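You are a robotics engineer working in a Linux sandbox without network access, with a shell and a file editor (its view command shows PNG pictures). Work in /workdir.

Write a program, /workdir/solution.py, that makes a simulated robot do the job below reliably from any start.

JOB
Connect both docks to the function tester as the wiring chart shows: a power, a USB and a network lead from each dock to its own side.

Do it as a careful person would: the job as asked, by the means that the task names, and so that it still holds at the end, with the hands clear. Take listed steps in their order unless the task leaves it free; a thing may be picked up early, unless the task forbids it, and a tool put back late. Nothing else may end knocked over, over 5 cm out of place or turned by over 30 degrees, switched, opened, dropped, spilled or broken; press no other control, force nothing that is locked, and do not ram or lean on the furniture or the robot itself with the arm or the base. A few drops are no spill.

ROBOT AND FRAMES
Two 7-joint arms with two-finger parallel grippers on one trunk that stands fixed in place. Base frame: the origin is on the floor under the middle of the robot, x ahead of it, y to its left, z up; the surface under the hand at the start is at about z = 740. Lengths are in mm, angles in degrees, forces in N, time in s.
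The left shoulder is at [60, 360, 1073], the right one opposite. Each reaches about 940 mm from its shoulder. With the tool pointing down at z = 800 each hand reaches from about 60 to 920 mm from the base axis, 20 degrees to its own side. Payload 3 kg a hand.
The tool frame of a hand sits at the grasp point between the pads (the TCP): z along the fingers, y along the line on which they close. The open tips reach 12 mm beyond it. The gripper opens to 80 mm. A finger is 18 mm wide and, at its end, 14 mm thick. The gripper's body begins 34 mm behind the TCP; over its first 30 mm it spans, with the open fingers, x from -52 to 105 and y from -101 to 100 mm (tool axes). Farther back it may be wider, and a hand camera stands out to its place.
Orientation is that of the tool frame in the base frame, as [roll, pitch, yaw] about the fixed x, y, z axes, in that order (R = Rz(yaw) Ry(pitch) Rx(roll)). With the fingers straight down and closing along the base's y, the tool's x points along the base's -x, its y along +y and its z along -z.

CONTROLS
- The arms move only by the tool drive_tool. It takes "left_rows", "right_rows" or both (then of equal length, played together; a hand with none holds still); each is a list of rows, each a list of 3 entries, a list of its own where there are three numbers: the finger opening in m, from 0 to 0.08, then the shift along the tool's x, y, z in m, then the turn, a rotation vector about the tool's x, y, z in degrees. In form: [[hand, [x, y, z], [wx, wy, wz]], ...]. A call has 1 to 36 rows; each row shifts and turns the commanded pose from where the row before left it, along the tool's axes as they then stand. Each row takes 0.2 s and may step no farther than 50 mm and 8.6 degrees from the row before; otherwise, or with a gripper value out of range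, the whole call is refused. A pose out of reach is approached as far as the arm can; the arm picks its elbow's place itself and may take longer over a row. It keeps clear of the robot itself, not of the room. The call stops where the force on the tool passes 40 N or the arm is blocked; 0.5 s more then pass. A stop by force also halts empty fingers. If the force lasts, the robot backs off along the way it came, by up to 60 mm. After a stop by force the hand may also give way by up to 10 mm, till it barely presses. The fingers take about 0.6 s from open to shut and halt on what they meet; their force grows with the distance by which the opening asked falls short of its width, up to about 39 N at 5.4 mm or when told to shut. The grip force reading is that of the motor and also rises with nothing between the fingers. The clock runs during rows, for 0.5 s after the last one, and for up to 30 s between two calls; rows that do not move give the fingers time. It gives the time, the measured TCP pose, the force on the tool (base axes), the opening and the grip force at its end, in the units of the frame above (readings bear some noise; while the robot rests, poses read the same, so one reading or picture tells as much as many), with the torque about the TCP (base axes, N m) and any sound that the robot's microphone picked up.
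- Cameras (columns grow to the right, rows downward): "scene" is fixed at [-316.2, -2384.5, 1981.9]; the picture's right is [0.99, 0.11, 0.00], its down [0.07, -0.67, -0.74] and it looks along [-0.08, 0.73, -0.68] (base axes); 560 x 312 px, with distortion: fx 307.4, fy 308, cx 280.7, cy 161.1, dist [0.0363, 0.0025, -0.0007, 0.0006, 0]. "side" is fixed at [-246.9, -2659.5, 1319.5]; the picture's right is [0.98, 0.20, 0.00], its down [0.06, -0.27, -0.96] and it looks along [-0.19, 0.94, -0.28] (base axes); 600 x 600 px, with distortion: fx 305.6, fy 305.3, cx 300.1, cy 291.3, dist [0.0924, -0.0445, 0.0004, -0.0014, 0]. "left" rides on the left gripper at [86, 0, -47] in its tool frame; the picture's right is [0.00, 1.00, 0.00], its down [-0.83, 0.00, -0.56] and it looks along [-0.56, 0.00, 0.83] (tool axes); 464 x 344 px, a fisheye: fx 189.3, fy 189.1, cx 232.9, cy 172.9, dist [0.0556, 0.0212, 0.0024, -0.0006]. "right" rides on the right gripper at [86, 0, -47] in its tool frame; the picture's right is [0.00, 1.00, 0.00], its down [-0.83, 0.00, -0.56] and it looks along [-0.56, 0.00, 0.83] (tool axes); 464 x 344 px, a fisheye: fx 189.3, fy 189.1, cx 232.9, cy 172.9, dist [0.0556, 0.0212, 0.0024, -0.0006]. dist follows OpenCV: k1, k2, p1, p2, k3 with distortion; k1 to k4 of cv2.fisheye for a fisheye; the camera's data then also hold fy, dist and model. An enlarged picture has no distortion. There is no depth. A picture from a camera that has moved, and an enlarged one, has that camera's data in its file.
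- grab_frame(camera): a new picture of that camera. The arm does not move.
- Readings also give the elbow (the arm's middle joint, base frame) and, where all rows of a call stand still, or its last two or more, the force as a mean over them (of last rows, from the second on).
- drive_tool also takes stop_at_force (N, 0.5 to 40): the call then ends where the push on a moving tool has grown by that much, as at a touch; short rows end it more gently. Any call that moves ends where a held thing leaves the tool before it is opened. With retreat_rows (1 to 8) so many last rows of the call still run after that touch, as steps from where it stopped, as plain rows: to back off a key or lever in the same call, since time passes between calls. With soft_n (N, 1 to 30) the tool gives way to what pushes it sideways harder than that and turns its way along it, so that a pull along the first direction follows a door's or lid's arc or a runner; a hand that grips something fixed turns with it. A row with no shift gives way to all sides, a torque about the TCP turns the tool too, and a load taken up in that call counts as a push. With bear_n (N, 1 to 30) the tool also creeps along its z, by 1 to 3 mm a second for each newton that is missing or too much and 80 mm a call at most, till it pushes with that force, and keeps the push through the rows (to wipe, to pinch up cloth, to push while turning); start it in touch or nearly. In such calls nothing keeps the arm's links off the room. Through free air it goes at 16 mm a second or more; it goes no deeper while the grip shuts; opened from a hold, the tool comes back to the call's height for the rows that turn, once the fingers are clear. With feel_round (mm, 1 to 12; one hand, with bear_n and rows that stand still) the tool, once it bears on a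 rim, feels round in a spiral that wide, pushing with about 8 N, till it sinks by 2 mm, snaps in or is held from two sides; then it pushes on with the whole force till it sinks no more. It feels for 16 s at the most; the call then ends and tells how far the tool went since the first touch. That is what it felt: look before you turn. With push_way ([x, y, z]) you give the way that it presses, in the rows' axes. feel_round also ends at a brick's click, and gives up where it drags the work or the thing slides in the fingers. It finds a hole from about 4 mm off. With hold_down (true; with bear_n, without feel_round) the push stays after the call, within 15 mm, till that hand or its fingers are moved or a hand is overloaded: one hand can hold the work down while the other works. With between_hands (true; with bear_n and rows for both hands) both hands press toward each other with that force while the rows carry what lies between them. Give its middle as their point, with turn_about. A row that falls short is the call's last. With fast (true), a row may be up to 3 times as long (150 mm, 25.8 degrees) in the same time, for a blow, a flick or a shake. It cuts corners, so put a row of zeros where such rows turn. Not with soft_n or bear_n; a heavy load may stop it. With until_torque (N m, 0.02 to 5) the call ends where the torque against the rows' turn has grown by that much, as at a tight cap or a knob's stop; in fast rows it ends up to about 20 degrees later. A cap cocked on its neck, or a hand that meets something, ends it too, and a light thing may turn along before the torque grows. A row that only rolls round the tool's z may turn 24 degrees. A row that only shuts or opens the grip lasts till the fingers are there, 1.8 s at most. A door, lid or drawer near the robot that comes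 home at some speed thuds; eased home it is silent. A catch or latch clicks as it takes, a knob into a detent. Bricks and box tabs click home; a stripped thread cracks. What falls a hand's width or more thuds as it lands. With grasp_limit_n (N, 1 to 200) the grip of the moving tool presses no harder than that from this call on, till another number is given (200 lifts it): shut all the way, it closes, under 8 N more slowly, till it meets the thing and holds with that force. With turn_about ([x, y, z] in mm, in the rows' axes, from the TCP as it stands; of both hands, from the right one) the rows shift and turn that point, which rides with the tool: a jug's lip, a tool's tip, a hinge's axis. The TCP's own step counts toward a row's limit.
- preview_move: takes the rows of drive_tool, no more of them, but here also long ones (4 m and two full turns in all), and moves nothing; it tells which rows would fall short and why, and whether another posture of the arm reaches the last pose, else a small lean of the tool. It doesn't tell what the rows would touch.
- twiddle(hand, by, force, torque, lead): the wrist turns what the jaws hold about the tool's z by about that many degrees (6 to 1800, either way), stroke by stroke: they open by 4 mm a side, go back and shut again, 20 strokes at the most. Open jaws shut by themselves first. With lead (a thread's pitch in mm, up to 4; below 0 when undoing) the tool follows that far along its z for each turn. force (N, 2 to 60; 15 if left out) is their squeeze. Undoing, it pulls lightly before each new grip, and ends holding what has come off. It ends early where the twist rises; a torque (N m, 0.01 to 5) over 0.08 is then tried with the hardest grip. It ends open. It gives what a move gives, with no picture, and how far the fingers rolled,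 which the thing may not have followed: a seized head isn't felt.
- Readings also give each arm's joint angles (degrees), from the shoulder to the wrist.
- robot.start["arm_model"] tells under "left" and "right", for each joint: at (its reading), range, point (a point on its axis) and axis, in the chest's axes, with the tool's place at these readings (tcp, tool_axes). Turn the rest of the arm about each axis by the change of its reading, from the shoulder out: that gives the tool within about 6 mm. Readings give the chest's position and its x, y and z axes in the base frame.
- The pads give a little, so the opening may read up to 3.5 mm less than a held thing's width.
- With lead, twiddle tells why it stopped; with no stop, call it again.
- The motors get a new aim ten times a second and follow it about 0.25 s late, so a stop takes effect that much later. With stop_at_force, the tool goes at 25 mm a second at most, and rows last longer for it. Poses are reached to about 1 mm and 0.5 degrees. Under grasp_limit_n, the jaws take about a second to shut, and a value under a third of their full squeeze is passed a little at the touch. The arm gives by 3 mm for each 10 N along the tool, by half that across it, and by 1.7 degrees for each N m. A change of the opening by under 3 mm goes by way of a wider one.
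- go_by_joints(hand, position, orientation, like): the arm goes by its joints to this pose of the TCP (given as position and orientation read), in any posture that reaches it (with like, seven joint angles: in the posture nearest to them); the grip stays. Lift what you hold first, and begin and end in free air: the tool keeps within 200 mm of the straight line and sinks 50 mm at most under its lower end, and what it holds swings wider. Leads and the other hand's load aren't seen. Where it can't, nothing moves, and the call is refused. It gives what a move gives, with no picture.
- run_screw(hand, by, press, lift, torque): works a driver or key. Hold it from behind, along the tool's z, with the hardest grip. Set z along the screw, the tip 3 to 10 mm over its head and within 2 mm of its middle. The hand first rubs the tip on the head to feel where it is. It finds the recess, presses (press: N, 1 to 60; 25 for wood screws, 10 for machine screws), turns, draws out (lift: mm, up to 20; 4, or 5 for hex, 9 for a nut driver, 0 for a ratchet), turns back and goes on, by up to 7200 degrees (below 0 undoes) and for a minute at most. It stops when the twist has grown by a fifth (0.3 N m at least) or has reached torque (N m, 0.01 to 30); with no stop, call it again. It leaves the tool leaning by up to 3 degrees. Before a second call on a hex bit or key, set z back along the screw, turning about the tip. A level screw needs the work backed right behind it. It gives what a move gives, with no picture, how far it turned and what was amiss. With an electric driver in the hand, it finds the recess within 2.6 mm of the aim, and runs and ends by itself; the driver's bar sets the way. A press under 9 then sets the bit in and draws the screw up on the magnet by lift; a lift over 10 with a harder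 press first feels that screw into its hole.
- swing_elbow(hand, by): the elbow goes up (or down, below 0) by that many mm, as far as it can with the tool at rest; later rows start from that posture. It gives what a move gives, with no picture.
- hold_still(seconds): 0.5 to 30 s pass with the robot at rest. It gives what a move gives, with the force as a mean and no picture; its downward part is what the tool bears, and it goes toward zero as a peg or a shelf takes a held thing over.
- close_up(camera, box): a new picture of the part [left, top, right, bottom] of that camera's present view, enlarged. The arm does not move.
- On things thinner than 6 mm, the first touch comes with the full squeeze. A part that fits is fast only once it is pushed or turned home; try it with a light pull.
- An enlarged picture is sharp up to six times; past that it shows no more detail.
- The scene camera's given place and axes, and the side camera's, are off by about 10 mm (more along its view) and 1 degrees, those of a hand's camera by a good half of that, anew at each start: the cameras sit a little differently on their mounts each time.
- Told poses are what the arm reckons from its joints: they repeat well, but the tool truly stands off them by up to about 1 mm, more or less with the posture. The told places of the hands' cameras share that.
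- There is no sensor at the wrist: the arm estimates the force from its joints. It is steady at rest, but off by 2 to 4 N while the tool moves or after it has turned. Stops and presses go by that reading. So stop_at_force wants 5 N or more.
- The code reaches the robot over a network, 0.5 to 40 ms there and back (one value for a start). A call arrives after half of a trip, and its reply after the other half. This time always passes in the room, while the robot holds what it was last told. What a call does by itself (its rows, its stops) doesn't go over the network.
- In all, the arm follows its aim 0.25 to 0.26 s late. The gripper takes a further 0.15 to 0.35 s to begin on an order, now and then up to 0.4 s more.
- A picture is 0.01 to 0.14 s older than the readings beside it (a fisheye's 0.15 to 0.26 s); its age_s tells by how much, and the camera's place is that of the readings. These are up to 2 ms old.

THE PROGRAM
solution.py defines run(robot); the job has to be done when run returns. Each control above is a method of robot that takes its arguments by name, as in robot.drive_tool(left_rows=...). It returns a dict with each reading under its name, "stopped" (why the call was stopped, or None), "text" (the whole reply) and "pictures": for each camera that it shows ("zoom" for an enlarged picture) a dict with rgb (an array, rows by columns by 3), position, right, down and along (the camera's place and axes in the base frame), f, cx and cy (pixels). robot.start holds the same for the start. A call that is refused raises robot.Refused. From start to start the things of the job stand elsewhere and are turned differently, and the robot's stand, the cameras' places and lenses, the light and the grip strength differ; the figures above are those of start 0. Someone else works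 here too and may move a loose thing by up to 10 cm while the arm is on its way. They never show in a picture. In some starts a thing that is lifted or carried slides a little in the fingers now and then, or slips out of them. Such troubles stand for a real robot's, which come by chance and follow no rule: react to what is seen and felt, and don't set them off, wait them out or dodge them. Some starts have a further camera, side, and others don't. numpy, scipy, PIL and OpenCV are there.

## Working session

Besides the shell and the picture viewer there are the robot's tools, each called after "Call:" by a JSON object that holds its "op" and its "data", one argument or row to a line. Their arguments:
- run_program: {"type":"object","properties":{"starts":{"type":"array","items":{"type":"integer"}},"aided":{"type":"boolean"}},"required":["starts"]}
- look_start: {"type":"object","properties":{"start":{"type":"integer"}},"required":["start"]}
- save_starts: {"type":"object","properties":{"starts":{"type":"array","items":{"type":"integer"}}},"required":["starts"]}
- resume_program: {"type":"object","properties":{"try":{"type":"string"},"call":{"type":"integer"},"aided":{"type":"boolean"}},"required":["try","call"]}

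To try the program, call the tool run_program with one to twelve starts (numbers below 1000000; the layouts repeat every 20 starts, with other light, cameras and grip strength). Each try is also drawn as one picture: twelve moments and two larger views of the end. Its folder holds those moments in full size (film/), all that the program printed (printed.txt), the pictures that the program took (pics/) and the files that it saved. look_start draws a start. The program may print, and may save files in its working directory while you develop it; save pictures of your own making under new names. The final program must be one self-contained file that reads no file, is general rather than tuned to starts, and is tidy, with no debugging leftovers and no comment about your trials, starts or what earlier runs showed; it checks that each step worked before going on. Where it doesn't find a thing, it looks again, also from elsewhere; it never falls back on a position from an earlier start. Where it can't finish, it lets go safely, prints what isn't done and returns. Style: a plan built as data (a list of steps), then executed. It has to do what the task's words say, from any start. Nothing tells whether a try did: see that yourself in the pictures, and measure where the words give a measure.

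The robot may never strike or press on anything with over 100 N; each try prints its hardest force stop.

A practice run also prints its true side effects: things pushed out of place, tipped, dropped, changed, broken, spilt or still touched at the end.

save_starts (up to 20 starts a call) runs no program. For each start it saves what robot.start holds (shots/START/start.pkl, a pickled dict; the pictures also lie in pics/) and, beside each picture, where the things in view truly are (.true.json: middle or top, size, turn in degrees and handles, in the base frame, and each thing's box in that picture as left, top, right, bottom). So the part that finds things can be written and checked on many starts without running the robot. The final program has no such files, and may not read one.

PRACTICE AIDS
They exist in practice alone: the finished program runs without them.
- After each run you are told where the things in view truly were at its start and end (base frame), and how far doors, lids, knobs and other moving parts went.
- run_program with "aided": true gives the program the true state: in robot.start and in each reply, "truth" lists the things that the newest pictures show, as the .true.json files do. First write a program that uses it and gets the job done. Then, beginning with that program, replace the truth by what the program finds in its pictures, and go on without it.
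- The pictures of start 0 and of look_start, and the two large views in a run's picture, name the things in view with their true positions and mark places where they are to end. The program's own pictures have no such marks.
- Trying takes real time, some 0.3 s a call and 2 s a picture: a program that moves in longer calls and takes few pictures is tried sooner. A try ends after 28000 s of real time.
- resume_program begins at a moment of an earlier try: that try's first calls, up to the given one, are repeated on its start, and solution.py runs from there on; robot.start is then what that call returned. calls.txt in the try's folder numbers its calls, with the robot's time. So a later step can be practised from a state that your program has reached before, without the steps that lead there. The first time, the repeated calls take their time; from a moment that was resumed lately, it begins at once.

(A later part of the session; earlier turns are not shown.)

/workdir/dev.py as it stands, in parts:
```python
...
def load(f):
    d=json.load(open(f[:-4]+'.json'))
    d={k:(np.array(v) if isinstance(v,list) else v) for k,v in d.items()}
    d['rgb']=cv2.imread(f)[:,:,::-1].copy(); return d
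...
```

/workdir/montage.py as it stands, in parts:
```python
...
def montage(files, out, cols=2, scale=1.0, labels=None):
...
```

```bash
cd /workdir && cat kin.py t2.py e4.py e7.py last.sh montage.py dev.py
```

```text
import numpy as np, pickle
from scipy.spatial.transform import Rotation as Rot
from scipy.optimize import least_squares
class Kin:
    def __init__(s, start, hand):
        m=start['arm_model'][hand]
        s.at=np.array(m['at']); s.rng=np.array(m['range']); s.pt=np.array(m['point'])+start['chest position']; s.ax=np.array(m['axis']); s.ax/=np.linalg.norm(s.ax,axis=1)[:,None]
        s.tcp=np.array(m['tcp'])+start['chest position']; s.T=np.array(m['tool_axes']).T
    def fk(s,q):
        R=np.eye(3); t=np.zeros(3); pts=[]; axs=[]
        for i in range(7):
            pts.append(R@s.pt[i]+t); axs.append(R@s.ax[i])
            Ri=Rot.from_rotvec(s.ax[i]*np.radians(q[i]-s.at[i])).as_matrix()
            t=t+R@(s.pt[i]-Ri@s.pt[i]); R=R@Ri
        return R@s.tcp+t, R@s.T, np.array(pts), np.array(axs)
exec(open('base.py').read())
from kin import *
s=pickle.load(open('shots/0/start.pkl','rb')); K=Kin(s,'left')
def jac(q):
    p,R,pts,ax=K.fk(q); return p,R,pts,np.vstack([np.cross(ax,p-pts).T,ax.T*300])
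def solve(q,p,R):
    q=np.array(q,float)
    for i in range(60):
        p0,R0,pts,J=jac(q); e=np.r_[p-p0,300*Rot.from_matrix(R@R0.T).as_rotvec()]
        if np.linalg.norm(e)<.01: return q
        dq=J.T@np.linalg.solve(J@J.T+np.eye(6)*25,e); q+=np.degrees(dq)*min(1,.3/np.abs(dq).max())
def manifold(p,R,q0):
    q=solve(q0,p,R); out=[]
    for sg in (1,-1):
        qq=q.copy(); prev=None; part=[]
        for i in range(200):
            _,_,pts,J=jac(qq); U,S,Vt=np.linalg.svd(J); n=Vt[-1]
            if prev is None: n=n*sg*np.sign(n[0])
            elif n@prev<0: n=-n
            prev=n
            if (qq<K.rng[:,0]).any() or (qq>K.rng[:,1]).any(): break
            part.append((qq.copy(),pts[3],S[-1],pts[4]))
            qq=solve(qq+n*4,p,R)
            if qq is None: break
        out=part[::-1] if sg==1 else out+part[1:]
    return out
if __name__=='__main__':
  for p,yaw,t in (([487,91,815],-5,25),([560,270,785],0,25),([560,40,785],0,25),([400,300,756],20,25)):
    print(p,yaw,t)
    for q,e,sv,w in manifold(np.array(p,float),tool(yaw,t),[20,20,0,135,-30,20,60])[::7]: print('  ',q.round(0),e.round(0),w.round(0),round(sv))
def aim(target, dist, yaw, elev, tilt, roll=0):
    R=tool(yaw,tilt,roll)
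    cam=target-dist*(turn_z(yaw)@[np.cos(np.radians(elev)),0,-np.sin(np.radians(elev))])
    return cam-R@[86,0,-47],R
def zoom_on(a,P):
    uv=fish(a.cam(),P); lo=np.maximum(uv.min(0)-3,0); hi=np.minimum(uv.max(0)+3,[464,344])
    return a.zoom([int(lo[0]),int(lo[1]),int(hi[0]),int(hi[1])])
def run(robot):
    L=Arm(robot,'left'); R=Arm(robot,'right'); out=[]
    R.go([450,-380,1050],tool())
    for a,sg in ((L,1),(R,-1)):
        a.go([400,sg*60,960],tool(0,18),still=3)
        pic=a.look(); b=find_panel(View(pic)); print(b)
        out.append((a.hand,'first',pic,b))
        O=np.array([b[1],b[2],SOCKET_Z]); M=turn_z(b[3])
        for dist,yaw,elev,tilt,roll,y in ((300,0,35,15,0,140),(230,30,35,20,0,140),(230,-30,35,20,0,140),(220,0,35,20,25,140),(220,0,35,20,-25,140),(200,0,50,-5,0,140),(200,0,22,35,0,140),(170,0,20,25,0,70),(170,0,20,25,0,220)):
            p,Rr=aim(O+M@[0,sg*y,0],dist,yaw+b[3],elev,tilt,roll)
            a.go(p,Rr,still=4)
            w=135 if y==140 else 55
            P=np.array([O+M@[0,sg*y+dy,dz] for dy in (-w,w) for dz in (-20,20)])
            out.append((a.hand,'cal',zoom_on(a,P),a.p,a.R))
        a.go([420,sg*130,1000],tool(0,-20),still=3)
        out.append((a.hand,'top',a.look(),a.p,a.R))
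        out.append((a.hand,'top',a.zoom([112,32,352,272]),a.p,a.R))
        a.go([450,sg*380,1050],tool())
    pickle.dump(out,open('data.pkl','wb'))
def run(robot):
    L=Arm(robot,'left'); R=Arm(robot,'right')
    L.look(); R.look()
    c=np.array([488.4,91.9,746]); yaw=-5
    ax=turn_z(yaw)[:,0]
    gj(robot,R,[480,-150,880],tool(90,20),[22.4, 9.1, 3.7, 145.0, 46.7, 23.9, -106.8])
    L.grip(26)
    g=c-4*ax; g[2]=754.5
    gj(robot,L,g+[0,0,60],tool(yaw,20),[72,27,-37,147,-6,-10,43])
    L.go(g+[0,0,4],step=15)
    L.go(g+[0,0,-4],step=2,stop_at_force=5)
    L.go(L.p+[0,0,1],still=2)
    L.grip(0); up=L.p[2]-746
    L.zoom_at(L.p+[0,0,-8],35)
    S=np.array([578.92,114.72,775.52])
    L.go(L.p+[0,0,30],step=10)
    L.go(S+[-18-9-8,0,up],tool(0,20),step=10,still=3)
    L.zoom_at(L.p+[0,0,-8],35);R.zoom_at(S,30)
    print(plugs(R.r))
    for i in range(11):
        L.go(L.cp+[2,0,0],still=3); print(L.r['left_torque'])
    R.zoom_at(S,30); L.zoom_at(L.p+[0,0,-8],35)
    print(plugs(R.r))
    L.go(L.cp+[-4,0,0],still=3)
    L.go(L.cp+[-2,0,0],still=3)
    L.go(L.cp+[2,0,0],still=3)
    L.grip(18)
    L.go(L.cp+[-10,0,40],still=3)
    R.look();R.zoom_at(S,30);L.look()
    print(plugs(R.r))
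D=$(ls -d runs/* | tail -1); echo $D; cat $D/printed.txt; python3 montage.py v/a.png ${1:-4} ${2:-1} $(ls $D/pics/*.png | grep -v 000_)
import sys, cv2, numpy as np
def montage(files, out, cols=2, scale=1.0, labels=None):
    ims=[cv2.imread(f) if isinstance(f,str) else f for f in files]
    ims=[cv2.resize(i,None,fx=scale,fy=scale,interpolation=cv2.INTER_CUBIC) for i in ims]
    h=max(i.shape[0] for i in ims); w=max(i.shape[1] for i in ims)
    rows=(len(ims)+cols-1)//cols
    M=np.zeros((rows*h,cols*w,3),np.uint8)
    for k,i in enumerate(ims):
        M[k//cols*h:k//cols*h+i.shape[0],k%cols*w:k%cols*w+i.shape[1]]=i
        lab = labels[k] if labels else (files[k].split('/')[-1] if isinstance(files[k],str) else str(k))
        cv2.putText(M,lab,(k%cols*w+3,k//cols*h+14),cv2.FONT_HERSHEY_SIMPLEX,0.45,(0,255,255),1)
    cv2.imwrite(out,M)
if __name__=='__main__':
    montage(sys.argv[4:],sys.argv[1],int(sys.argv[2]),float(sys.argv[3]))
import json, cv2, numpy as np
np.set_printoptions(precision=2, suppress=True, linewidth=200)
def load(f):
    d=json.load(open(f[:-4]+'.json'))
    d={k:(np.array(v) if isinstance(v,list) else v) for k,v in d.items()}
    d['rgb']=cv2.imread(f)[:,:,::-1].copy(); return d
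def ray(d,u,v):
    r=d['right']*(u-d['cx'])/d['f']+d['down']*(v-d['cy'])/d['f']+d['along']; return r/np.linalg.norm(r)
def tri(obs):
    A=np.zeros((3,3));b=np.zeros(3)
    for d,u,v in obs:
        r=ray(d,u,v);M=np.eye(3)-np.outer(r,r);A+=M;b+=M@d['position']
    return np.linalg.solve(A,b)
def hit(d,u,v,ax,val):
    r=ray(d,u,v); return d['position']+r*(val-d['position'][ax])/r[ax]
```

```bash
cd /workdir && ls runs runs/007_start0 runs/007_start0/pics shots/0 shots/0/pics && python3 - <<'E'
import pickle, json
s=pickle.load(open('shots/0/start.pkl','rb'))
print(s.keys())
print(s['arm_model']['left'])
print(s['text'][:200])
for f in ['left','right','scene']:
    t=json.load(open(f'shots/0/pics/000_{f}.true.json'))
    print(f, len(t) if isinstance(t,list) else t.keys())
print(json.dumps(t)[:2500])
E
```

```text
runs:
002_start1
003_start0
004_start0
005_start0
006_start0
007_start0
007_start17
007_start19
008_start17
009_start0
010_start0

runs/007_start0:
calls.txt
data.pkl
film
film.png
pics
printed.txt
solution.py

runs/007_start0/pics:
000_left.json
000_left.png
000_right.json
000_right.png
000_scene.json
000_scene.png
000_side.json
000_side.png
003_left.json
003_left.png
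006_zoom.json
006_zoom.png
008_zoom.json
008_zoom.png
011_zoom.json
011_zoom.png
013_zoom.json
013_zoom.png
016_zoom.json
016_zoom.png
018_zoom.json
018_zoom.png
021_zoom.json
021_zoom.png
023_zoom.json
023_zoom.png
025_zoom.json
025_zoom.png
027_left.json
027_left.png
028_zoom.json
028_zoom.png
032_right.json
032_right.png
034_zoom.json
034_zoom.png
036_zoom.json
036_zoom.png
039_zoom.json
039_zoom.png
041_zoom.json
041_zoom.png
044_zoom.json
044_zoom.png
046_zoom.json
046_zoom.png
049_zoom.json
049_zoom.png
051_zoom.json
051_zoom.png
053_zoom.json
053_zoom.png
056_right.json
056_right.png
057_zoom.json
057_zoom.png

shots/0:
pics
start.pkl

shots/0/pics:
000_left.json
000_left.png
000_left.true.json
000_right.json
000_right.png
000_right.true.json
000_scene.json
000_scene.png
000_scene.true.json
000_side.json
000_side.png
000_side.true.json
dict_keys(['stopped', 'text', 'clock', 'left_position', 'left_orientation', 'left_contact_force', 'left_torque', 'left_width', 'left_finger_force', 'left_joint angles', 'left_elbow', 'right_position', 'right_orientation', 'right_contact_force', 'right_torque', 'right_width', 'right_finger_force', 'right_joint angles', 'right_elbow', 'chest position', 'chest axes', 'pictures', 'arm_model'])
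{'at': [13.24, -11.1, 6.11, 137.35, 1.47, 53.76, 18.31], 'range': [[-164.0, 164.0], [-99.0, 99.0], [-164.0, 164.0], [6.0, 174.0], [-164.0, 164.0], [-33.0, 179.0], [-209.0, 119.0]], 'point': [[60.0, 360.0, 0.0], [60.0, 360.0, 0.0], [0.8, 373.9, 310.1], [77.1, 347.0, 325.9], [416.5, 232.0, 165.0], [416.5, 232.0, 165.0], [499.9, 204.3, 57.9]], 'axis': [[0.0, 0.0, -1.0], [0.229, 0.9734, 0.0], [0.1875, -0.0441, -0.9813], [0.3293, 0.944, 0.0205], [-0.7648, 0.254, 0.592], [0.315, 0.9491, -0.0002], [0.0011, -0.0002, 1.0]], 'slides': [False, False, False, False, False, False, False], 'tcp': [499.8, 204.4, -42.1], 'tool_axes': [[-1.0, 0.001, 0.0011], [0.001, 1.0, 0.0002], [-0.0011, 0.0002, -1.0]]}
clock: 0.0
left_position: [499.7, 204.5, 1030.9]
left_orientation: [180.0, -0.1, 179.9]
left_contact_force: [0.0, 0.0, 0.0]
left_torque: [0.0, 0.0, 0.0]
left_width: 80.0
left_finger_force: 0.0
left_jo
left dict_keys(['time_s', 'things'])
right dict_keys(['time_s', 'things'])
scene dict_keys(['time_s', 'things'])
{"time_s": 0.0, "things": [{"name": "power lead", "centre": [387.0, 74.0, 743.0], "corners": [[327.0, 57.0, 742.0], [463.0, 41.0, 746.0], [468.0, 93.0, 746.0], [327.0, 92.0, 742.0]], "top_z": 746.0}, {"name": "power plug", "centre": [489.0, 91.0, 746.0], "size": [12.0, 12.0, 46.0], "yaw": -95.0, "tilt": 90, "foot_top_z": [740.0, 752.0]}, {"name": "power plug", "centre": [485.0, 40.0, 746.0], "size": [12.0, 12.0, 46.0], "yaw": -95.0, "tilt": 90, "foot_top_z": [740.0, 752.0]}, {"name": "usb lead", "centre": [414.0, 306.0, 742.0], "corners": [[353.0, 295.0, 742.0], [483.0, 260.0, 744.0], [497.0, 310.0, 744.0], [360.0, 339.0, 742.0]], "top_z": 744.0}, {"name": "usb plug", "centre": [517.0, 305.0, 744.0], "size": [17.0, 9.0, 46.0], "yaw": -105.0, "tilt": 90, "foot_top_z": [740.0, 749.0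]}, {"name": "usb plug", "centre": [503.0, 255.0, 744.0], "size": [17.0, 9.0, 46.0], "yaw": -105.0, "tilt": 90, "foot_top_z": [740.0, 749.0]}, {"name": "network lead", "centre": [306.0, 71.0, 742.0], "corners": [[247.0, 81.0, 736.0], [255.0, 36.0, 737.0], [389.0, 59.0, 748.0], [380.0, 110.0, 748.0]], "top_z": 748.0}, {"name": "network plug", "centre": [401.0, 114.0, 747.0], "size": [15.0, 14.0, 48.0], "yaw": -80.0, "tilt": 89, "foot_top_z": [740.0, 755.0]}, {"name": "network plug", "centre": [410.0, 63.0, 747.0], "size": [15.0, 14.0, 48.0], "yaw": -80.0, "tilt": 88, "foot_top_z": [740.0, 755.0]}, {"name": "power lead", "centre": [353.0, -157.0, 743.0], "corners": [[294.0, -138.0, 742.0], [293.0, -177.0, 742.0], [433.0, -181.0, 746.0], [431.0, -129.0, 746.0]], "top_z": 746.0, "box": [384, 88, 404, 93]}, {"name": "power plug", "centre": [452.0, -128.0, 746.0], "size": [12.0, 12.0, 46.0], "yaw": -88.0, "tilt": 90, "foot_top_z": [740.0, 752.0]}, {"name": "power plug", "centre": [454.0, -180.0, 746.0], "size": [12.0, 12.0, 46.0], "yaw": -88.0, "tilt": 90, "foot_top_z": [740.0, 752.0]}, {"name": "usb lead", "centre": [360.0, -41.0, 742.0], "corners": [[302.0, -25.0, 742.0], [308.0, -69.0, 742.0], [441.0, -59.0, 744.0], [436.0, -8.0, 744.0]], "top_z": 744.0, "box": [383, 81, 402, 86]}, {"name": "usb plug", "centre": [457.0, -6.0, 744.0], "size": [17.0, 9.0, 46.0], "yaw": -85.0, "tilt": 90, "foot_top_z": [740.0, 749.0]}, {"name": "usb plug", "centre": [462.0, -58.0, 744.0], "size": [17.0, 9.0, 46.0], "yaw": -85.0, "tilt": 90, "foot_top_z": [740.0, 749.0]}, {"name": "network lead", "centre": [414.0, -232.0, 743.0], "corners": [[353.0, -231.0, 742.0], [480.0, -284.0, 747.0], [498.0, -236.0,
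```

View /workdir/start0/pics/000_left.png

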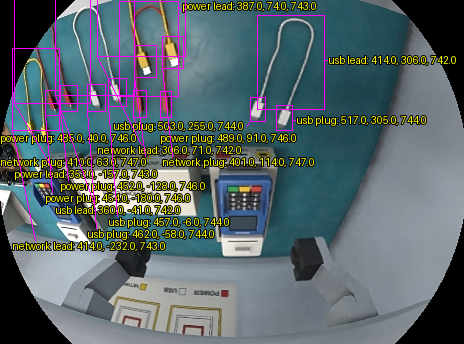

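```bash
cd /workdir && grep -E "^(left|gj)" runs/010_start0/printed.txt | cut -c1-260 | head -12; echo; grep -E "^(left)" runs/007_start0/printed.txt | cut -c1-230 | head -14; python3 - <<'E'
import json,numpy as np
for s in range(20):
    t=json.load(open(f'shots/{s}/pics/000_scene.true.json'))['things']
    c=json.load(open(f'shots/{s}/pics/000_scene.json'))
    print(s,np.round(c['position']),[(x['name'][0],int(x['centre'][0]),int(x['centre'][1]),int(x['yaw']+90)) for x in t if 'plug' in x['name']][::2])
E
```

```text
gj [ 480.5 -150.2  880. ] [20.3, 5.8, 5.1, 145.7, 43.2, 26.0, -103.5] [164.0, -314.1, 1379.1] 3.6 []
left grip 26 -> 26.1 0.1 [-0.1 -0.1 -0.6] [ 499.7  204.5 1030.9] []
gj [484.7  92.  814.4] [63.9, 23.4, -29.2, 146.2, -6.6, -3.9, 40.1] [181.1, 206.1, 1333.9] 7.0 []
left go [484.4  92.2 758.5] -> [484.8  92.4 758.5] rot err 0.11 F [-0.5  1.  -0.7] None w 26.1 [58.1, 33.4, -22.9, 142.8, -5.6, -10.7, 41.2] []
left go [484.4  92.2 750.5] -> [484.5  92.2 754.6] rot err 0.14 F [-0.9 -0.5  0.9] stopped in row 4 (left hand): the force on the tool changed by as much as was asked; the commanded pose now lies on the row's line, as far along as the tool got w 26.1 [57.9, 34
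left go [484.5  92.2 755.6] -> [484.6  92.2 755.6] rot err 0.0 F [ 0.6  0.3 -0.4] None w 26.1 [57.9, 33.9, -22.7, 142.7, -5.5, -11.0, 41.2] []
left grip 0 -> 11.0 39.4 [ 0.5 -0.2 -0.4] [484.6  92.2 755.6] []
left go [484.6  92.2 785.6] -> [484.5  92.6 785.4] rot err 0.1 F [-0.2 -1.3 -2.2] None w 11.0 [60.3, 28.5, -25.3, 144.7, -5.4, -7.6, 40.0] []
left go [543.9 114.7 785.1] -> [544.2 114.6 785.2] rot err 0.23 F [ 0.2 -1.5  0.1] None w 11.0 [51.6, 31.3, -22.5, 137.2, -5.2, -3.6, 39.0] []
left go [545.9 114.7 785.1] -> [546.1 114.8 785.3] rot err 0.23 F [-0.5 -0.7 -0.9] None w 11.0 [51.2, 31.5, -22.3, 136.9, -5.3, -3.4, 38.8] []
left go [547.9 114.7 785.1] -> [548.1 115.  785.1] rot err 0.28 F [ 0.6 -0.9 -1.3] None w 11.0 [50.9, 31.6, -22.1, 136.6, -5.3, -3.3, 38.7] []
left go [549.9 114.7 785.1] -> [550.1 114.  785.3] rot err 0.23 F [ 0.6 -0.7 -0.4] None w 11.0 [50.6, 31.7, -22.0, 136.2, -5.3, -3.1, 38.6] []

left go [400  60 960] -> [399.7  60.2 959.9] rot err 0.23 F [ 0.2  0.7 -1. ] None w 80.0 [15.4, -11.5, 28.1, 152.9, -16.2, 25.2, 57.5] []
left go [428.5 144.  924.4] -> [428.8 144.4 924. ] rot err 0.1 F [-0.1 -0.7  0.1] None w 80.0 [11.6, -9.4, 19.4, 158.5, -14.9, 18.1, 44.8] []
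left go [499.7  98.2 892.7] -> [500.7  98.6 892.6] rot err 0.15 F [-2.7  0.7  0.9] None w 80.0 [7.7, 10.2, 24.3, 137.9, -46.1, 30.9, 101.2] []
left go [499.7 189.8 892.7] -> [500.2 189.9 892.8] rot err 0.22 F [ 1.5  1.  -3. ] None w 80.0 [-33.1, 5.4, 51.6, 155.0, -6.5, 1.9, -5.9] []
left go [495.7 150.2 888.3] -> [496. 150. 888.] rot err 0.26 F [-1.4  0.  -3.3] None w 80.0 [8.2, 9.3, 23.9, 139.3, -57.2, 42.8, 74.4] []
left go [495.7 137.8 888.3] -> [495.8 137.4 888.8] rot err 0.19 F [-1.  -0.2  0. ] None w 80.0 [-33.0, 16.8, 47.3, 153.0, -36.3, -12.0, 52.2] []
left go [532.  144.  874.4] -> [532.2 143.7 874.1] rot err 0.18 F [0.9 0.5 0.1] None w 80.0 [-35.0, 29.3, 58.7, 128.6, -33.3, 45.2, 47.0] []
left go [491.  144.  861.2] -> [491.7 143.  861.5] rot err 0.22 F [-0.6  1.  -1.5] None w 80.0 [-44.7, 26.3, 67.7, 144.8, -111.9, 34.3, 118.1] []
left go [517.1  74.  827.4] -> [516.9  73.6 827.3] rot err 0.22 F [-1.3  1.1 -2.9] None w 80.0 [-29.4, 41.1, 59.7, 132.0, -97.8, 40.9, 103.7] []
left go [517.1 224.  827.4] -> [516.6 132.8 828.1] rot err 0.77 F [-1.1  1.  -1.7] stopped in row 4 (left hand): the arm was blocked; the commanded pose is now the measured one w 80.0 [-38.7, 37.3, 60.2, 137.2, -101.4, 35.3, 102.0
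left go [ 420  130 1000] -> [515.3 132.2 829.7] rot err 44.81 F [ 0.   0.6 -2.4] stopped in row 2 (left hand): the arm was blocked; the commanded pose is now the measured one w 80.0 [-38.9, 37.0, 60.5, 137.4, -100.5, 35.1, 101.3] 
left go [ 450  380 1050] -> [514.1 132.3 830.3] rot err 24.82 F [-0.5  0.6 -2.9] stopped in row 2 (left hand): the arm was blocked; the commanded pose is now the measured one w 80.0 [-39.0, 36.8, 60.6, 137.6, -100.3, 35.0, 101.2] 
0 [ -316. -2384.  1982.] [('p', 489, 91, -5), ('u', 517, 305, -15), ('n', 401, 114, 10), ('p', 452, -128, 2), ('u', 457, -6, 5)]
1 [ -746. -2569.  2223.] [('p', 467, 96, -14), ('u', 462, 305, 12), ('n', 471, 191, -31), ('p', 459, -133, -33), ('u', 456, -30, -20)]
2 [ -243. -2261.  2152.] [('p', 571, 104, -17), ('u', 541, 226, 6), ('n', 631, 188, 29), ('p', 594, -132, -20), ('u', 623, -15, -26)]
3 [ -689. -1969.  2301.] [('p', 587, 100, 33), ('u', 640, 231, 1), ('n', 505, 119, 5), ('p', 494, -38, 0), ('u', 622, -99, -24)]
4 [ -202. -2281.  2075.] [('p', 491, 214, 17), ('u', 393, 363, 1), ('n', 398, 221, 8), ('p', 468, -99, 8), ('u', 475, 52, -27)]
5 [ -512. -2647.  2136.] [('p', 611, 120, -1), ('u', 475, 277, 32), ('n', 606, 206, -2), ('p', 610, -135, -4), ('u', 641, 29, -11)]
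6 [ -662. -2628.  2168.] [('p', 484, 86, 2), ('u', 475, 332, 2), ('n', 464, 173, -35), ('p', 409, -132, 32), ('u', 406, 58, 0)]
7 [ -733. -2859.  1674.] [('p', 450, 93, -9), ('u', 447, 300, -2), ('n', 434, 202, 22), ('p', 455, -142, 20), ('u', 432, -9, -14)]
8 [ -312. -2142.  2159.] [('p', 630, 172, 12), ('u', 521, 387, 3), ('n', 591, 271, 15), ('p', 606, -8, -10), ('u', 575, 84, -14)]
9 [ -342. -2704.  2116.] [('p', 494, 76, 12), ('u', 550, 307, -32), ('n', 579, 185, 16), ('p', 583, -163, -20), ('u', 545, -24, -27)]
10 [ -411. -2371.  1965.] [('p', 543, 89, 14), ('u', 522, 316, 20), ('n', 477, 181, 23), ('p', 547, -108, 5), ('u', 531, -6, 1)]
11 [ -665. -2146.  2077.] [('p', 610, 145, 20), ('u', 634, 359, -20), ('n', 567, 252, -2), ('p', 535, -64, 3), ('u', 598, 7, -1)]
12 [ -258. -2382.  1977.] [('p', 608, 104, -21), ('u', 631, 304, -27), ('n', 531, 189, 4), ('p', 573, -127, 13), ('u', 633, 7, -11)]
13 [ -626. -2051.  2278.] [('p', 575, 103, 7), ('u', 473, 219, -2), ('n', 543, 191, 31), ('p', 476, -91, 7), ('u', 546, 10, -8)]
14 [ -700. -2946.  1388.] [('p', 469, 97, 9), ('u', 358, 297, 24), ('n', 389, 176, 1), ('p', 472, -121, 1), ('u', 449, -10, -15)]
15 [ -358. -2249.  2108.] [('p', 448, 123, -11), ('u', 368, 320, 10), ('n', 481, 249, -23), ('p', 473, -55, -10), ('u', 454, 36, 0)]
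16 [ -262. -2328.  2047.] [('p', 613, 111, 14), ('u', 704, 380, 7), ('n', 599, 212, 16), ('p', 640, -116, -12), ('u', 604, -7, -25)]
17 [ -589. -2045.  2278.] [('p', 558, 82, 8), ('u', 487, 287, 27), ('n', 532, 178, -6), ('p', 618, -142, -8), ('u', 602, -47, 29)]
18 [ -205. -2100.  2335.] [('p', 468, 78, -10), ('u', 405, 308, -16), ('n', 391, 182, 2), ('p', 406, -111, -25), ('u', 495, -29, -28)]
19 [ -462. -2139.  2132.] [('p', 573, 195, -1), ('u', 506, 422, -2), ('n', 524, 314, -17), ('p', 588, -24, -33), ('u', 528, 54, -5)]
```

```bash
cd /workdir && python3 - <<'E'
import pickle, cv2
from montage import montage
ims=[]
for s in (17,19):
    d=pickle.load(open(f'runs/007_start{s}/data.pkl','rb'))
    ims+=[x[2]['rgb'][:,:,::-1].copy() for x in d if x[1]=='top']
montage(ims,'v/a.png',4,0.9)
E
```

```text
(no output)
```

View /workdir/v/a.png

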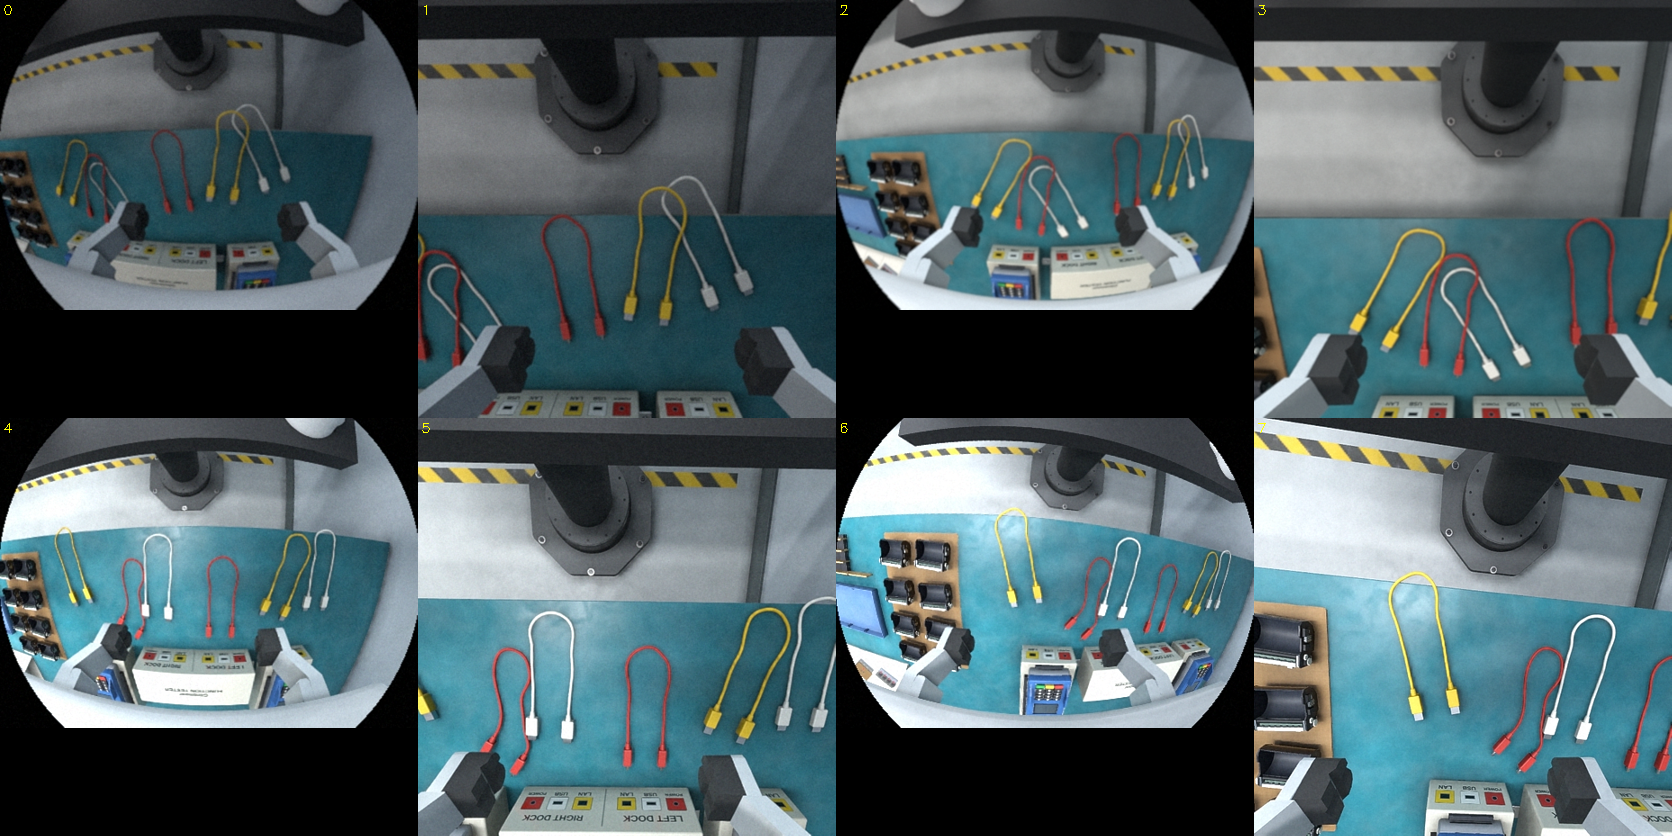

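```bash
mkdir -p /workdir/src && cd /workdir/src && cat > p0.py <<'E'
"""Wires both docks to the function tester: a power, a USB and a network lead for each side.

Lengths are in mm, angles in degrees and forces in N; places are in the robot's base frame.
"""
from collections import namedtuple

import cv2
import numpy as np
from scipy.optimize import least_squares
from scipy.spatial.transform import Rotation

TABLE_Z = 740.0
SOCKET_Z = 775.5
UP = np.array([0.0, 0.0, 1.0])


class Trouble(Exception):
    """A step did not work out; it may be tried again."""


def turn(axis, degrees):
    return Rotation.from_euler(axis, degrees, degrees=True).as_matrix()


def tool_axes(yaw=0.0, tilt=0.0, roll=0.0):
    """Fingers down and leaning ahead by tilt, with the camera on the robot's side."""
    return turn("z", yaw) @ turn("x", roll) @ turn("y", -tilt) @ np.diag([-1.0, 1.0, -1.0])


def heading(yaw):
    return np.array([np.cos(np.radians(yaw)), np.sin(np.radians(yaw)), 0.0])


def wrapped(degrees):
    return (degrees + 180.0) % 360.0 - 180.0


def waypoints(start, end, longest, widest):
    """Evenly spaced poses on the straight way between two poses, the first one left out."""
    shift = end[0] - start[0]
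    spin = Rotation.from_matrix(start[1].T @ end[1]).as_rotvec()
    count = int(max(np.linalg.norm(shift) / longest, np.degrees(np.linalg.norm(spin)) / widest)) + 1
    return [(start[0] + shift * k / count, start[1] @ Rotation.from_rotvec(spin * k / count).as_matrix())
            for k in range(1, count + 1)]

E
cat > p1.py <<'E'

# ---------------------------------------------------------------- arms

class Chain:
    """An arm's kinematics, for choosing a posture that is clear of joint limits and of the wall."""

    def __init__(self, start, hand):
        model = start["arm_model"][hand]
        self.side = 1 if hand == "left" else -1
        self.home = np.array(model["at"])
        self.low, self.high = np.array(model["range"]).T
        self.points = np.array(model["point"]) + start["chest position"]
        self.axes = np.array(model["axis"]) / np.linalg.norm(model["axis"], axis=1)[:, None]
        self.tcp = np.array(model["tcp"]) + start["chest position"]
        self.tool = np.array(model["tool_axes"]).T
        self.outermost = 380.0

    def forward(self, angles):
        turns = Rotation.from_rotvec(self.axes * (angles - self.home)[:, None], degrees=True).as_matrix()
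        rotation, shift, joints = np.eye(3), np.zeros(3), []
        for point, step in zip(self.points, turns):
            joints.append(rotation @ point + shift)
            shift = shift + rotation @ (point - step @ point)
            rotation = rotation @ step
        return rotation @ self.tcp + shift, rotation @ self.tool, np.array(joints)

    def posture(self, position, rotation):
        """Joint angles with the elbow turned inward and the wrist flat, or None where there are none."""
        def misfit(angles):
            tcp, axes, joints = self.forward(angles)
            outward = self.side * joints[2:5, 1] - self.outermost
            cramp = 12.0 - np.minimum(angles - self.low, self.high - angles)
            return np.concatenate([tcp - position, 300 * cv2.Rodrigues(axes @ rotation.T)[0].ravel(),
                                   0.02 * np.maximum(outward + 30, 0), 0.1 * np.maximum(cramp, 0),
                                   [0.01 * angles[4], 0.002 * angles[2]]])

        bearing = np.degrees(np.arctan2(self.points[0, 1] - position[1], position[0] - self.points[0, 0]))
        yaw = np.degrees(np.arctan2(-rotation[0, 1], rotation[1, 1]))
        seed = np.array([bearing + 15 * self.side, 25, -15 * self.side, 135, 0, 15, bearing + yaw])
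        bounds = (self.low + 3, self.high - 3)
        fit = least_squares(misfit, np.clip(seed, bounds[0] + 1, bounds[1] - 1), bounds=bounds, max_nfev=80)
        outward = self.side * self.forward(fit.x)[2][2:5, 1].max() if self.side > 0 else 0
        return fit.x if np.linalg.norm(fit.fun[:6]) < 1.0 and outward < self.outermost else None

E
cat > ../t3.py <<'E'
exec(open('src/p0.py').read()); exec(open('src/p1.py').read())
import pickle,time
np.set_printoptions(precision=0, suppress=True, linewidth=200)
s=pickle.load(open('shots/0/start.pkl','rb'))
print(s['arm_model']['right']['range'], s['arm_model']['right']['at'])
for hand,sg in (('left',1),('right',-1)):
    C=Chain(s,hand)
    t=time.time()
    for p,y,tl in (((560,115,785),0,20),((530,260,785),0,20),((712,366,785),0,20),((712,-10,785),0,20),((400,60,960),0,18),((350,380,1200),0,0)):
        q=C.posture(np.array(p)*[1,sg,1],tool_axes(y*sg,tl)); print(hand,p,q, None if q is None else C.forward(q)[2][3])
    print(time.time()-t)
C=Chain(s,'left'); C.outermost=410
for yaw in (-90,-60,-35,0,35,60,90):
    print('yaw',yaw)
    for x in (340,380,420,460,520,600,700):
        row=[]
        for y in (0,100,200,300,380):
            best='--'
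            for tl in (20,15,10,5,0,-10):
                if C.posture(np.array([x,y,755.]),tool_axes(yaw,tl)) is not None: best='%2d'%tl; break
            row.append(best)
        print(x,' '.join(row),end=' | ')
    print()
E
cd .. && time python3 t3.py
```

```text
[[-164.0, 164.0], [-99.0, 99.0], [-164.0, 164.0], [6.0, 174.0], [-164.0, 164.0], [-33.0, 179.0], [-209.0, 119.0]] [7.42, -18.31, 8.14, 134.32, 2.84, 63.95, 14.03]
left (560, 115, 785) [ 48.  32. -20. 134.  -9.  -2.  41.] [ 238.  207. 1300.]
left (530, 260, 785) [ 26.  26. -12. 149.   2. -14.  14.] [ 255.  282. 1323.]
left (712, 366, 785) [  3.  40.  -2. 116.  11.   5.  -9.] [ 324.  350. 1264.]
left (712, -10, 785) [ 41.  53. -13.  89.  -4.  22.  38.] [ 298.  176. 1200.]
left (400, 60, 960) [ -1. -15.  46. 153.  -5.  24.  50.] [  37.  300. 1393.]
left (350, 380, 1200) [-15. -50.   7. 142.   6.  88. -11.] [-118.  300. 1340.]
0.23801374435424805
right (560, 115, 785) [ 13.  31.   8. 127. -72.  11.  89.] [ 285. -298. 1302.]
right (530, 260, 785) [ 22.  26.  -4. 148.  20. -14.  -2.] [ 257. -287. 1323.]
right (712, 366, 785) [  3.  40.  -2. 116.  11.   5.  -9.] [ 324. -350. 1264.]
right (712, -10, 785) [ 31.  52.  -2.  88. -22.  24.  49.] [ 317. -206. 1203.]
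right (400, 60, 960) [ -7. -16.  53. 153.   0.  24.  46.] [  27. -290. 1390.]
right (350, 380, 1200) [-28. -52.  16. 141.  12.  89. -18.] [-104. -247. 1332.]
0.22394156455993652
yaw -90
340 20 20 20 20 20 | 380 20 20 20 20 20 | 420 20 20 20 20 20 | 460 20 20 20 20 20 | 520 20 20 20 20 20 | 600 20 20 20 20 20 | 700 20 20 20 20 20 | 
yaw -60
340 20 20 20 20 20 | 380 20 20 20 20 20 | 420 20 20 20 20 20 | 460 20 20 20 20 20 | 520 20 20 20 20 20 | 600 20 20 20 20 20 | 700 20 20 20 20 20 | 
yaw -35
340 20 15 15 20 20 | 380 20 20 15 15 20 | 420 20 20 20 20 20 | 460 20 20 20 20 15 | 520 20 20 20 20 15 | 600 20 20 20 20 20 | 700 20 20 20 20 20 | 
yaw 0
340 20 20 15 10 15 | 380 20 20 20 15 15 | 420 20 20 20 15 15 | 460 20 20 20 20 20 | 520 20 20 20 20 20 | 600 20 20 20 20 20 | 700 20 20 20 20 20 | 
yaw 35
340 20 20 20 15  5 | 380 20 20 20 20 15 | 420 20 20 20 20 20 | 460 20 20 20 20 20 | 520 20 20 20 20 20 | 600 20 20 20 20 20 | 700 20 20 20 20 20 | 
yaw 60
340 20 20 20 20 15 | 380 20 20 20 20 20 | 420 20 20 20 20 20 | 460 20 20 20 20 20 | 520 20 20 20 20 20 | 600 20 20 20 20 20 | 700 20 20 20 20 20 | 
yaw 90
340 20 20 20 20 20 | 380 20 20 20 20 20 | 420 20 20 20 20 20 | 460 20 20 20 20 20 | 520 20 20 20 20 20 | 600 20 20 20 20 20 | 700 20 20 20 20 20 | 
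real	0m7.601s
user	0m7.573s
sys	0m0.096s
```

```bash
cd /workdir/src && python3 - <<'E'
s=open('p1.py').read()
a=s.index("        bearing = np.degrees"); 
s=s[:a]+'''        offset = position - self.points[0]
        bearing = -self.side * np.degrees(np.arctan2(offset[1], offset[0]))
        yaw = self.side * np.degrees(np.arctan2(-rotation[0, 1], rotation[1, 1]))
        seed = np.clip([bearing + 15, 25, -15, 135, 0, 15, bearing + yaw], self.low + 4, self.high - 4)
        fit = least_squares(misfit, seed, bounds=(self.low + 3, self.high - 3), max_nfev=80)
        outward = (self.side * self.forward(fit.x)[2][2:5, 1]).max()
        return fit.x if np.linalg.norm(fit.fun[:6]) < 1.0 and outward < self.outermost else None


class Arm:
    """One arm with its gripper and its hand camera."""

    def __init__(self, robot, hand):
        self.robot, self.hand = robot, hand
        self.chain = Chain(robot.start, hand)
        self.side = self.chain.side
        self.mount = np.zeros(6)
        self.opening = 80.0
        self.read(robot.start)
        self.aim = (self.position, self.rotation)
        self.lens = (robot.start["pictures"][hand], self.position, self.rotation)

    def read(self, reply):
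        self.position = np.array(reply[self.hand + "_position"], float)
        self.rotation = Rotation.from_euler("xyz", reply[self.hand + "_orientation"], degrees=True).as_matrix()
        self.force = np.array(reply[self.hand + "_contact_force"], float)
        self.width = reply[self.hand + "_width"]
        self.angles = np.array(reply[self.hand + "_joint angles"], float)
        if reply["stopped"]:
            self.aim = (self.position, self.rotation)
        log(self, reply)
        return reply

    def travel(self, *poses):
        """Goes through free air along straight lines, in short hops with a chosen posture."""
        hops = []
        for start, end in zip((self.aim,) + poses, poses):
            hops += waypoints(start, end, 110.0, 25.0)
        postures = [self.chain.posture(*hop) for hop in hops]
        if postures[-1] is None:
            raise Trouble("the %s arm cannot reach there" % self.hand)
        for hop, posture in zip(hops, postures):
            if posture is None:
                continue
            orientation = Rotation.from_matrix(hop[1]).as_euler("xyz", degrees=True)
            try:
                reply = self.robot.go_by_joints(hand=self.hand, position=hop[0].tolist(),
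                                                orientation=orientation.tolist(), like=posture.tolist())
            except self.robot.Refused as refusal:
                raise Trouble("a move was refused: %s" % refusal)
            self.aim = hop
            if self.read(reply)["stopped"]:
                raise Trouble("the %s arm met something on its way" % self.hand)

    def slide(self, position, rotation=None, step=20.0, rest=0, **options):
        """Moves the tool along a short straight line; rest is a number of still rows at its end."""
        end = (position, self.aim[1] if rotation is None else rotation)
        rows = []
        for pose in waypoints(self.aim, end, step, 5.0):
            shift = self.aim[1].T @ (pose[0] - self.aim[0]) / 1000
            spin = Rotation.from_matrix(self.aim[1].T @ pose[1]).as_rotvec(degrees=True)
            rows.append([self.opening / 1000, shift.tolist(), spin.tolist()])
            self.aim = pose
        return self.drive(rows + self.still(rest), **options)

    def still(self, count):
        return [[self.opening / 1000, [0, 0, 0], [0, 0, 0]]] * count

    def drive(self, rows, **options):
        return self.read(self.robot.drive_tool(**{self.hand + "_rows": rows}, **options))

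    def grip(self, opening):
        self.opening = opening
        return self.drive(self.still(1))

    def settle(self):
        return self.read(self.robot.hold_still(seconds=0.5))

    def eye(self):
        """The fisheye as it stands now, without a new picture."""
        picture, position, rotation = self.lens
        moved = self.rotation @ rotation.T
        camera = dict(picture, position=self.position + moved @ (picture["position"] - position))
        camera.update({name: moved @ picture[name] for name in ("right", "down", "along")})
        return View(camera, self.mount)

    def look(self):
        return View(self.robot.grab_frame(camera=self.hand)["pictures"][self.hand], self.mount)

    def look_at(self, points):
        """An enlarged picture that shows the given points."""
        eye = self.eye()
        pixels = eye.project(points).reshape(-1, 2)
        size = np.array(eye.rgb.shape[1::-1])
        low = np.clip(pixels.min(0), 30, size - 50)
        high = np.clip(pixels.max(0), low + 12, size - 30)
        box = [int(value) for value in (*low, *(high + 1))]
        return View(self.robot.close_up(camera=self.hand, box=box)["pictures"]["zoom"], self.mount)

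'''
open('p1.py','w').write(s)
E
cat > p2.py <<'E'

# ---------------------------------------------------------------- pictures

class View:
    """A picture with its camera; mount is the measured shift and turn of the camera on its bracket."""

    def __init__(self, picture, mount):
        self.picture = picture
        self.rgb = picture["rgb"].astype(np.float32)
        self.remount(mount)

    def remount(self, mount):
        axes = np.stack([self.picture[name] for name in ("right", "down", "along")], 1)
        self.origin = self.picture["position"] + axes @ mount[:3]
        self.axes = axes @ cv2.Rodrigues(np.radians(mount[3:]))[0]

    def project(self, points):
        seen, lens = (np.asarray(points, float) - self.origin) @ self.axes, self.picture
        if lens.get("model") == "fisheye":
            radius = np.hypot(seen[..., 0], seen[..., 1]) + 1e-9
            angle = np.arctan2(radius, seen[..., 2])
            bent = angle * (1 + sum(k * angle ** (2 * n + 2) for n, k in enumerate(lens["dist"])))
            scale = np.where(angle < 1.15, bent, 9.0) / radius
        else:
            scale = 1 / np.maximum(seen[..., 2], 1e-3)
        return np.stack([lens["cx"] + lens["f"] * seen[..., 0] * scale,
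                         lens["cy"] + lens.get("fy", lens["f"]) * seen[..., 1] * scale], -1)

    def sample(self, points, image=None):
        """The picture's values at a two-dimensional array of points; NaN outside of it."""
        pixels = np.clip(self.project(points), -9, 9999).astype(np.float32)
        return cv2.remap(self.rgb if image is None else image, pixels[..., 0], pixels[..., 1],
                         cv2.INTER_LINEAR, borderValue=(np.nan,) * 3)

    def pixel_size(self, point):
        return np.linalg.norm(point - self.origin) / self.picture["f"]


class Panel:
    """The common front of tester and docks; its x runs into the devices, its y to the left."""

    def __init__(self, x, y, z, yaw):
        self.yaw = yaw
        self.origin = np.array([x, y, z])
        self.axes = turn("z", yaw)

    def point(self, x, y, z=0.0):
        return self.origin + np.stack(np.broadcast_arrays(x, y, z), -1) @ self.axes.T

    def local(self, points):
        return (points - self.origin) @ self.axes


def locate_panel(view):
    """A rough place of the panel, from the pattern of its red and yellow socket labels."""
    red, green, blue = np.moveaxis(cv2.GaussianBlur(view.rgb, (0, 0), 1.0), -1, 0)
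    total = red + green + blue + 30
    tints = {"power": np.clip((red - np.maximum(green, blue)) / total, 0, 0.2),
             "network": np.clip((np.minimum(red, green) - blue) / total, 0, 0.2)}
    x, y = np.meshgrid(np.arange(450, 880, 3.0), np.arange(-250, 250, 3.0))
    grid = np.stack([x, y, np.full_like(x, SOCKET_Z)], -1)
    best, panel = 1.8, None
    for yaw in range(-12, 13):
        score = sum(np.nan_to_num(view.sample(grid + heading(yaw + 90) * (side * offset + rim), tint))
                    for name, tint in tints.items() for offset in KINDS[name].sockets
                    for side in (1, -1) for rim in (-8, 8))
        if score.max() > best:
            best, panel = score.max(), Panel(*grid.reshape(-1, 3)[score.argmax()], yaw)
    return panel


def locate_hole(view, panel, offset, kind, reach):
    """The middle of an empty socket within reach of where the panel puts it, or None."""
    cell = 0.25

    def grid(margin):
        return np.meshgrid(np.arange(-11.5 - margin, 11.51 + margin, cell), np.arange(-10 - margin, 10.01 + margin, cell))

    y, z = grid(0)
    wide, high = kind.hole
    outside = np.hypot(y, z) - wide if wide == high else np.maximum(abs(y) - wide, abs(z) - high)
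    pattern = np.clip(0.5 + outside / 0.8, 0, 1).astype(np.float32)
    y, z = grid(reach)
    patch = view.sample(panel.point(0.0, offset + y, z))[..., 0]
    if np.isnan(patch).mean() > 0.3:
        return None
    score = cv2.matchTemplate(np.nan_to_num(patch, nan=float(np.nanmean(patch))), pattern, cv2.TM_CCOEFF_NORMED)
    row, column = np.unravel_index(score.argmax(), score.shape)
    if score.max() < 0.75 or not (0 < row < len(score) - 1 and 0 < column < len(score) - 1):
        return None

    def peak(index, before, at, after):
        return (index + 0.5 * (before - after) / (before - 2 * at + after)) * cell - reach

    return panel.point(0.0, offset + peak(column, *score[row, column - 1:column + 2]),
                       peak(row, *score[row - 1:row + 2, column]))


def calibrate(views, panel, side):
    """Fits the camera's mount and the panel's place to the sockets of one side, seen from many ways."""
    sockets = [(side * offset, kind) for kind in KINDS.values() for offset in kind.sockets]
    fit = np.concatenate([np.zeros(6), panel.origin, [panel.yaw]])

    def apply(values):
        for view in views:
            view.remount(values[:6])
        return Panel(*values[6:])

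    for reach in (11, 4, 2):
        panel = apply(fit)
        holes = [(view, offset, locate_hole(view, panel, offset, kind, reach))
                 for view in views for offset, kind in sockets]
        seen = [(view, offset, view.project(hole)) for view, offset, hole in holes if hole is not None]
        if len(seen) < 3 * len(sockets):
            raise Trouble("too few sockets were seen")

        def misfit(values):
            trial = apply(values)
            errors = [(view.project(trial.point(0.0, offset)) - pixel) * view.pixel_size(trial.origin)
                      for view, offset, pixel in seen]
            return np.concatenate(errors + [values[:3] / 50, values[3:6] / 5])

        result = least_squares(misfit, fit, loss="soft_l1", f_scale=0.3)
        fit = result.x
    note("calibrated", len(seen), fit, np.std(result.fun[:-6]))
    if np.median(abs(result.fun)) > 0.5:
        raise Trouble("the sockets do not fit the panel's layout")
    return fit[:6], Panel(*fit[6:])

E
python3 - <<'E'
s=open('/workdir/src/p0.py').read()
s=s.replace('''UP = np.array([0.0, 0.0, 1.0])
''','''UP = np.array([0.0, 0.0, 1.0])

# body and nose: length, width, height; hole: half width and height; sockets: tester's and dock's
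# distance from the panel's middle.
Kind = namedtuple("Kind", "name body nose hole sockets")
KINDS = {kind.name: kind for kind in (
    Kind("power", (28.0, 12.0, 12.0), (9.0, 5.5, 5.5), (3.0, 3.0), (104.0, 184.0)),
    Kind("USB", (28.0, 17.0, 9.0), (9.0, 12.0, 4.5), (6.3, 2.6), (68.0, 220.0)),
    Kind("network", (26.0, 15.0, 14.0), (13.0, 11.7, 8.0), (6.2, 4.4), (32.0, 256.0)))}
''')
open('/workdir/src/p0.py','w').write(s)
E
cat > dbg.py <<'E'

import pickle
np.set_printoptions(precision=2, suppress=True, linewidth=200)
VERBOSE = False
def note(*a): print(*a)
def log(arm, r):
    ex=[l for l in r['text'].split('\n') if not l.startswith(('left_','right_','clock','chest','left joints','right joints'))]
    if VERBOSE or r['stopped'] or ex: print('   ',arm.hand[0],r['clock'],arm.position,'F',arm.force,'w',arm.width,arm.angles.round(0).astype(int),(r['stopped'] or '')[:70],[e[:150] for e in ex if not e.startswith('stopped')] or '')
E
cat > x_survey.py <<'E'

CAL=((260,0,38,15,0,140),(220,25,35,15,0,140),(220,-25,35,15,0,140),(220,0,35,15,20,140),(220,0,35,15,-20,140),(210,0,50,-10,0,140),(170,0,28,20,0,70),(170,0,28,20,0,220))
CAMERA=np.array([86.,0,-47])
def aimed(target,dist,yaw,elev,tilt,roll=0):
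    R=tool_axes(yaw,tilt,roll)
    cam=target-dist*(np.cos(np.radians(elev))*heading(yaw)-np.sin(np.radians(elev))*UP)
    return cam-R@CAMERA,R
def park(a): a.travel((np.array([a.aim[0][0],a.aim[0][1],max(a.aim[0][2],950.)]),a.aim[1]),(np.array([350.,a.side*330,1170]),tool_axes()))
def run(robot):
    L,R=Arm(robot,'left'),Arm(robot,'right'); out={}
    park(R)
    for a in (L,R):
        a.travel((np.array([400.,a.side*60,960]),tool_axes(0,18))); a.settle()
        first=a.look(); P=locate_panel(first); note(P.origin,P.yaw)
        views=[]
        for d,y,e,t,r,o in CAL:
            try: a.travel(aimed(P.point(0,a.side*o),d,P.yaw+a.side*y,e,t,a.side*r))
            except Trouble as x: note('skip',x); continue
            a.settle(); w=135 if o==140 else 55
            views.append(a.look_at(P.point(0,a.side*o+np.array([-w,-w,w,w]),np.array([-20,20,-20,20]))))
        a.mount,P=calibrate(views,P,a.side)
        tops=[]
        for y in (60,280):
            cam=P.point(-190,a.side*y,290); Rr=tool_axes(P.yaw,-8)
            a.travel((cam-Rr@CAMERA,Rr)); a.settle()
            rep=robot.grab_frame(camera=a.hand)
            tops.append((rep['pictures'][a.hand],rep.get('truth')))
            tops.append((a.look_at(P.point(np.array([-280,-280,20,20]),a.side*y+np.array([-150,150,-150,150]),-30)).picture,None))
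        out[a.hand]=dict(first=first.picture,cal=[v.picture for v in views],mount=a.mount,panel=(*P.origin,P.yaw),tops=tops)
        park(a)
    pickle.dump(out,open('data.pkl','wb'))
E
cat p0.py p1.py p2.py dbg.py x_survey.py > ../solution.py
```

```text
(no output)
```

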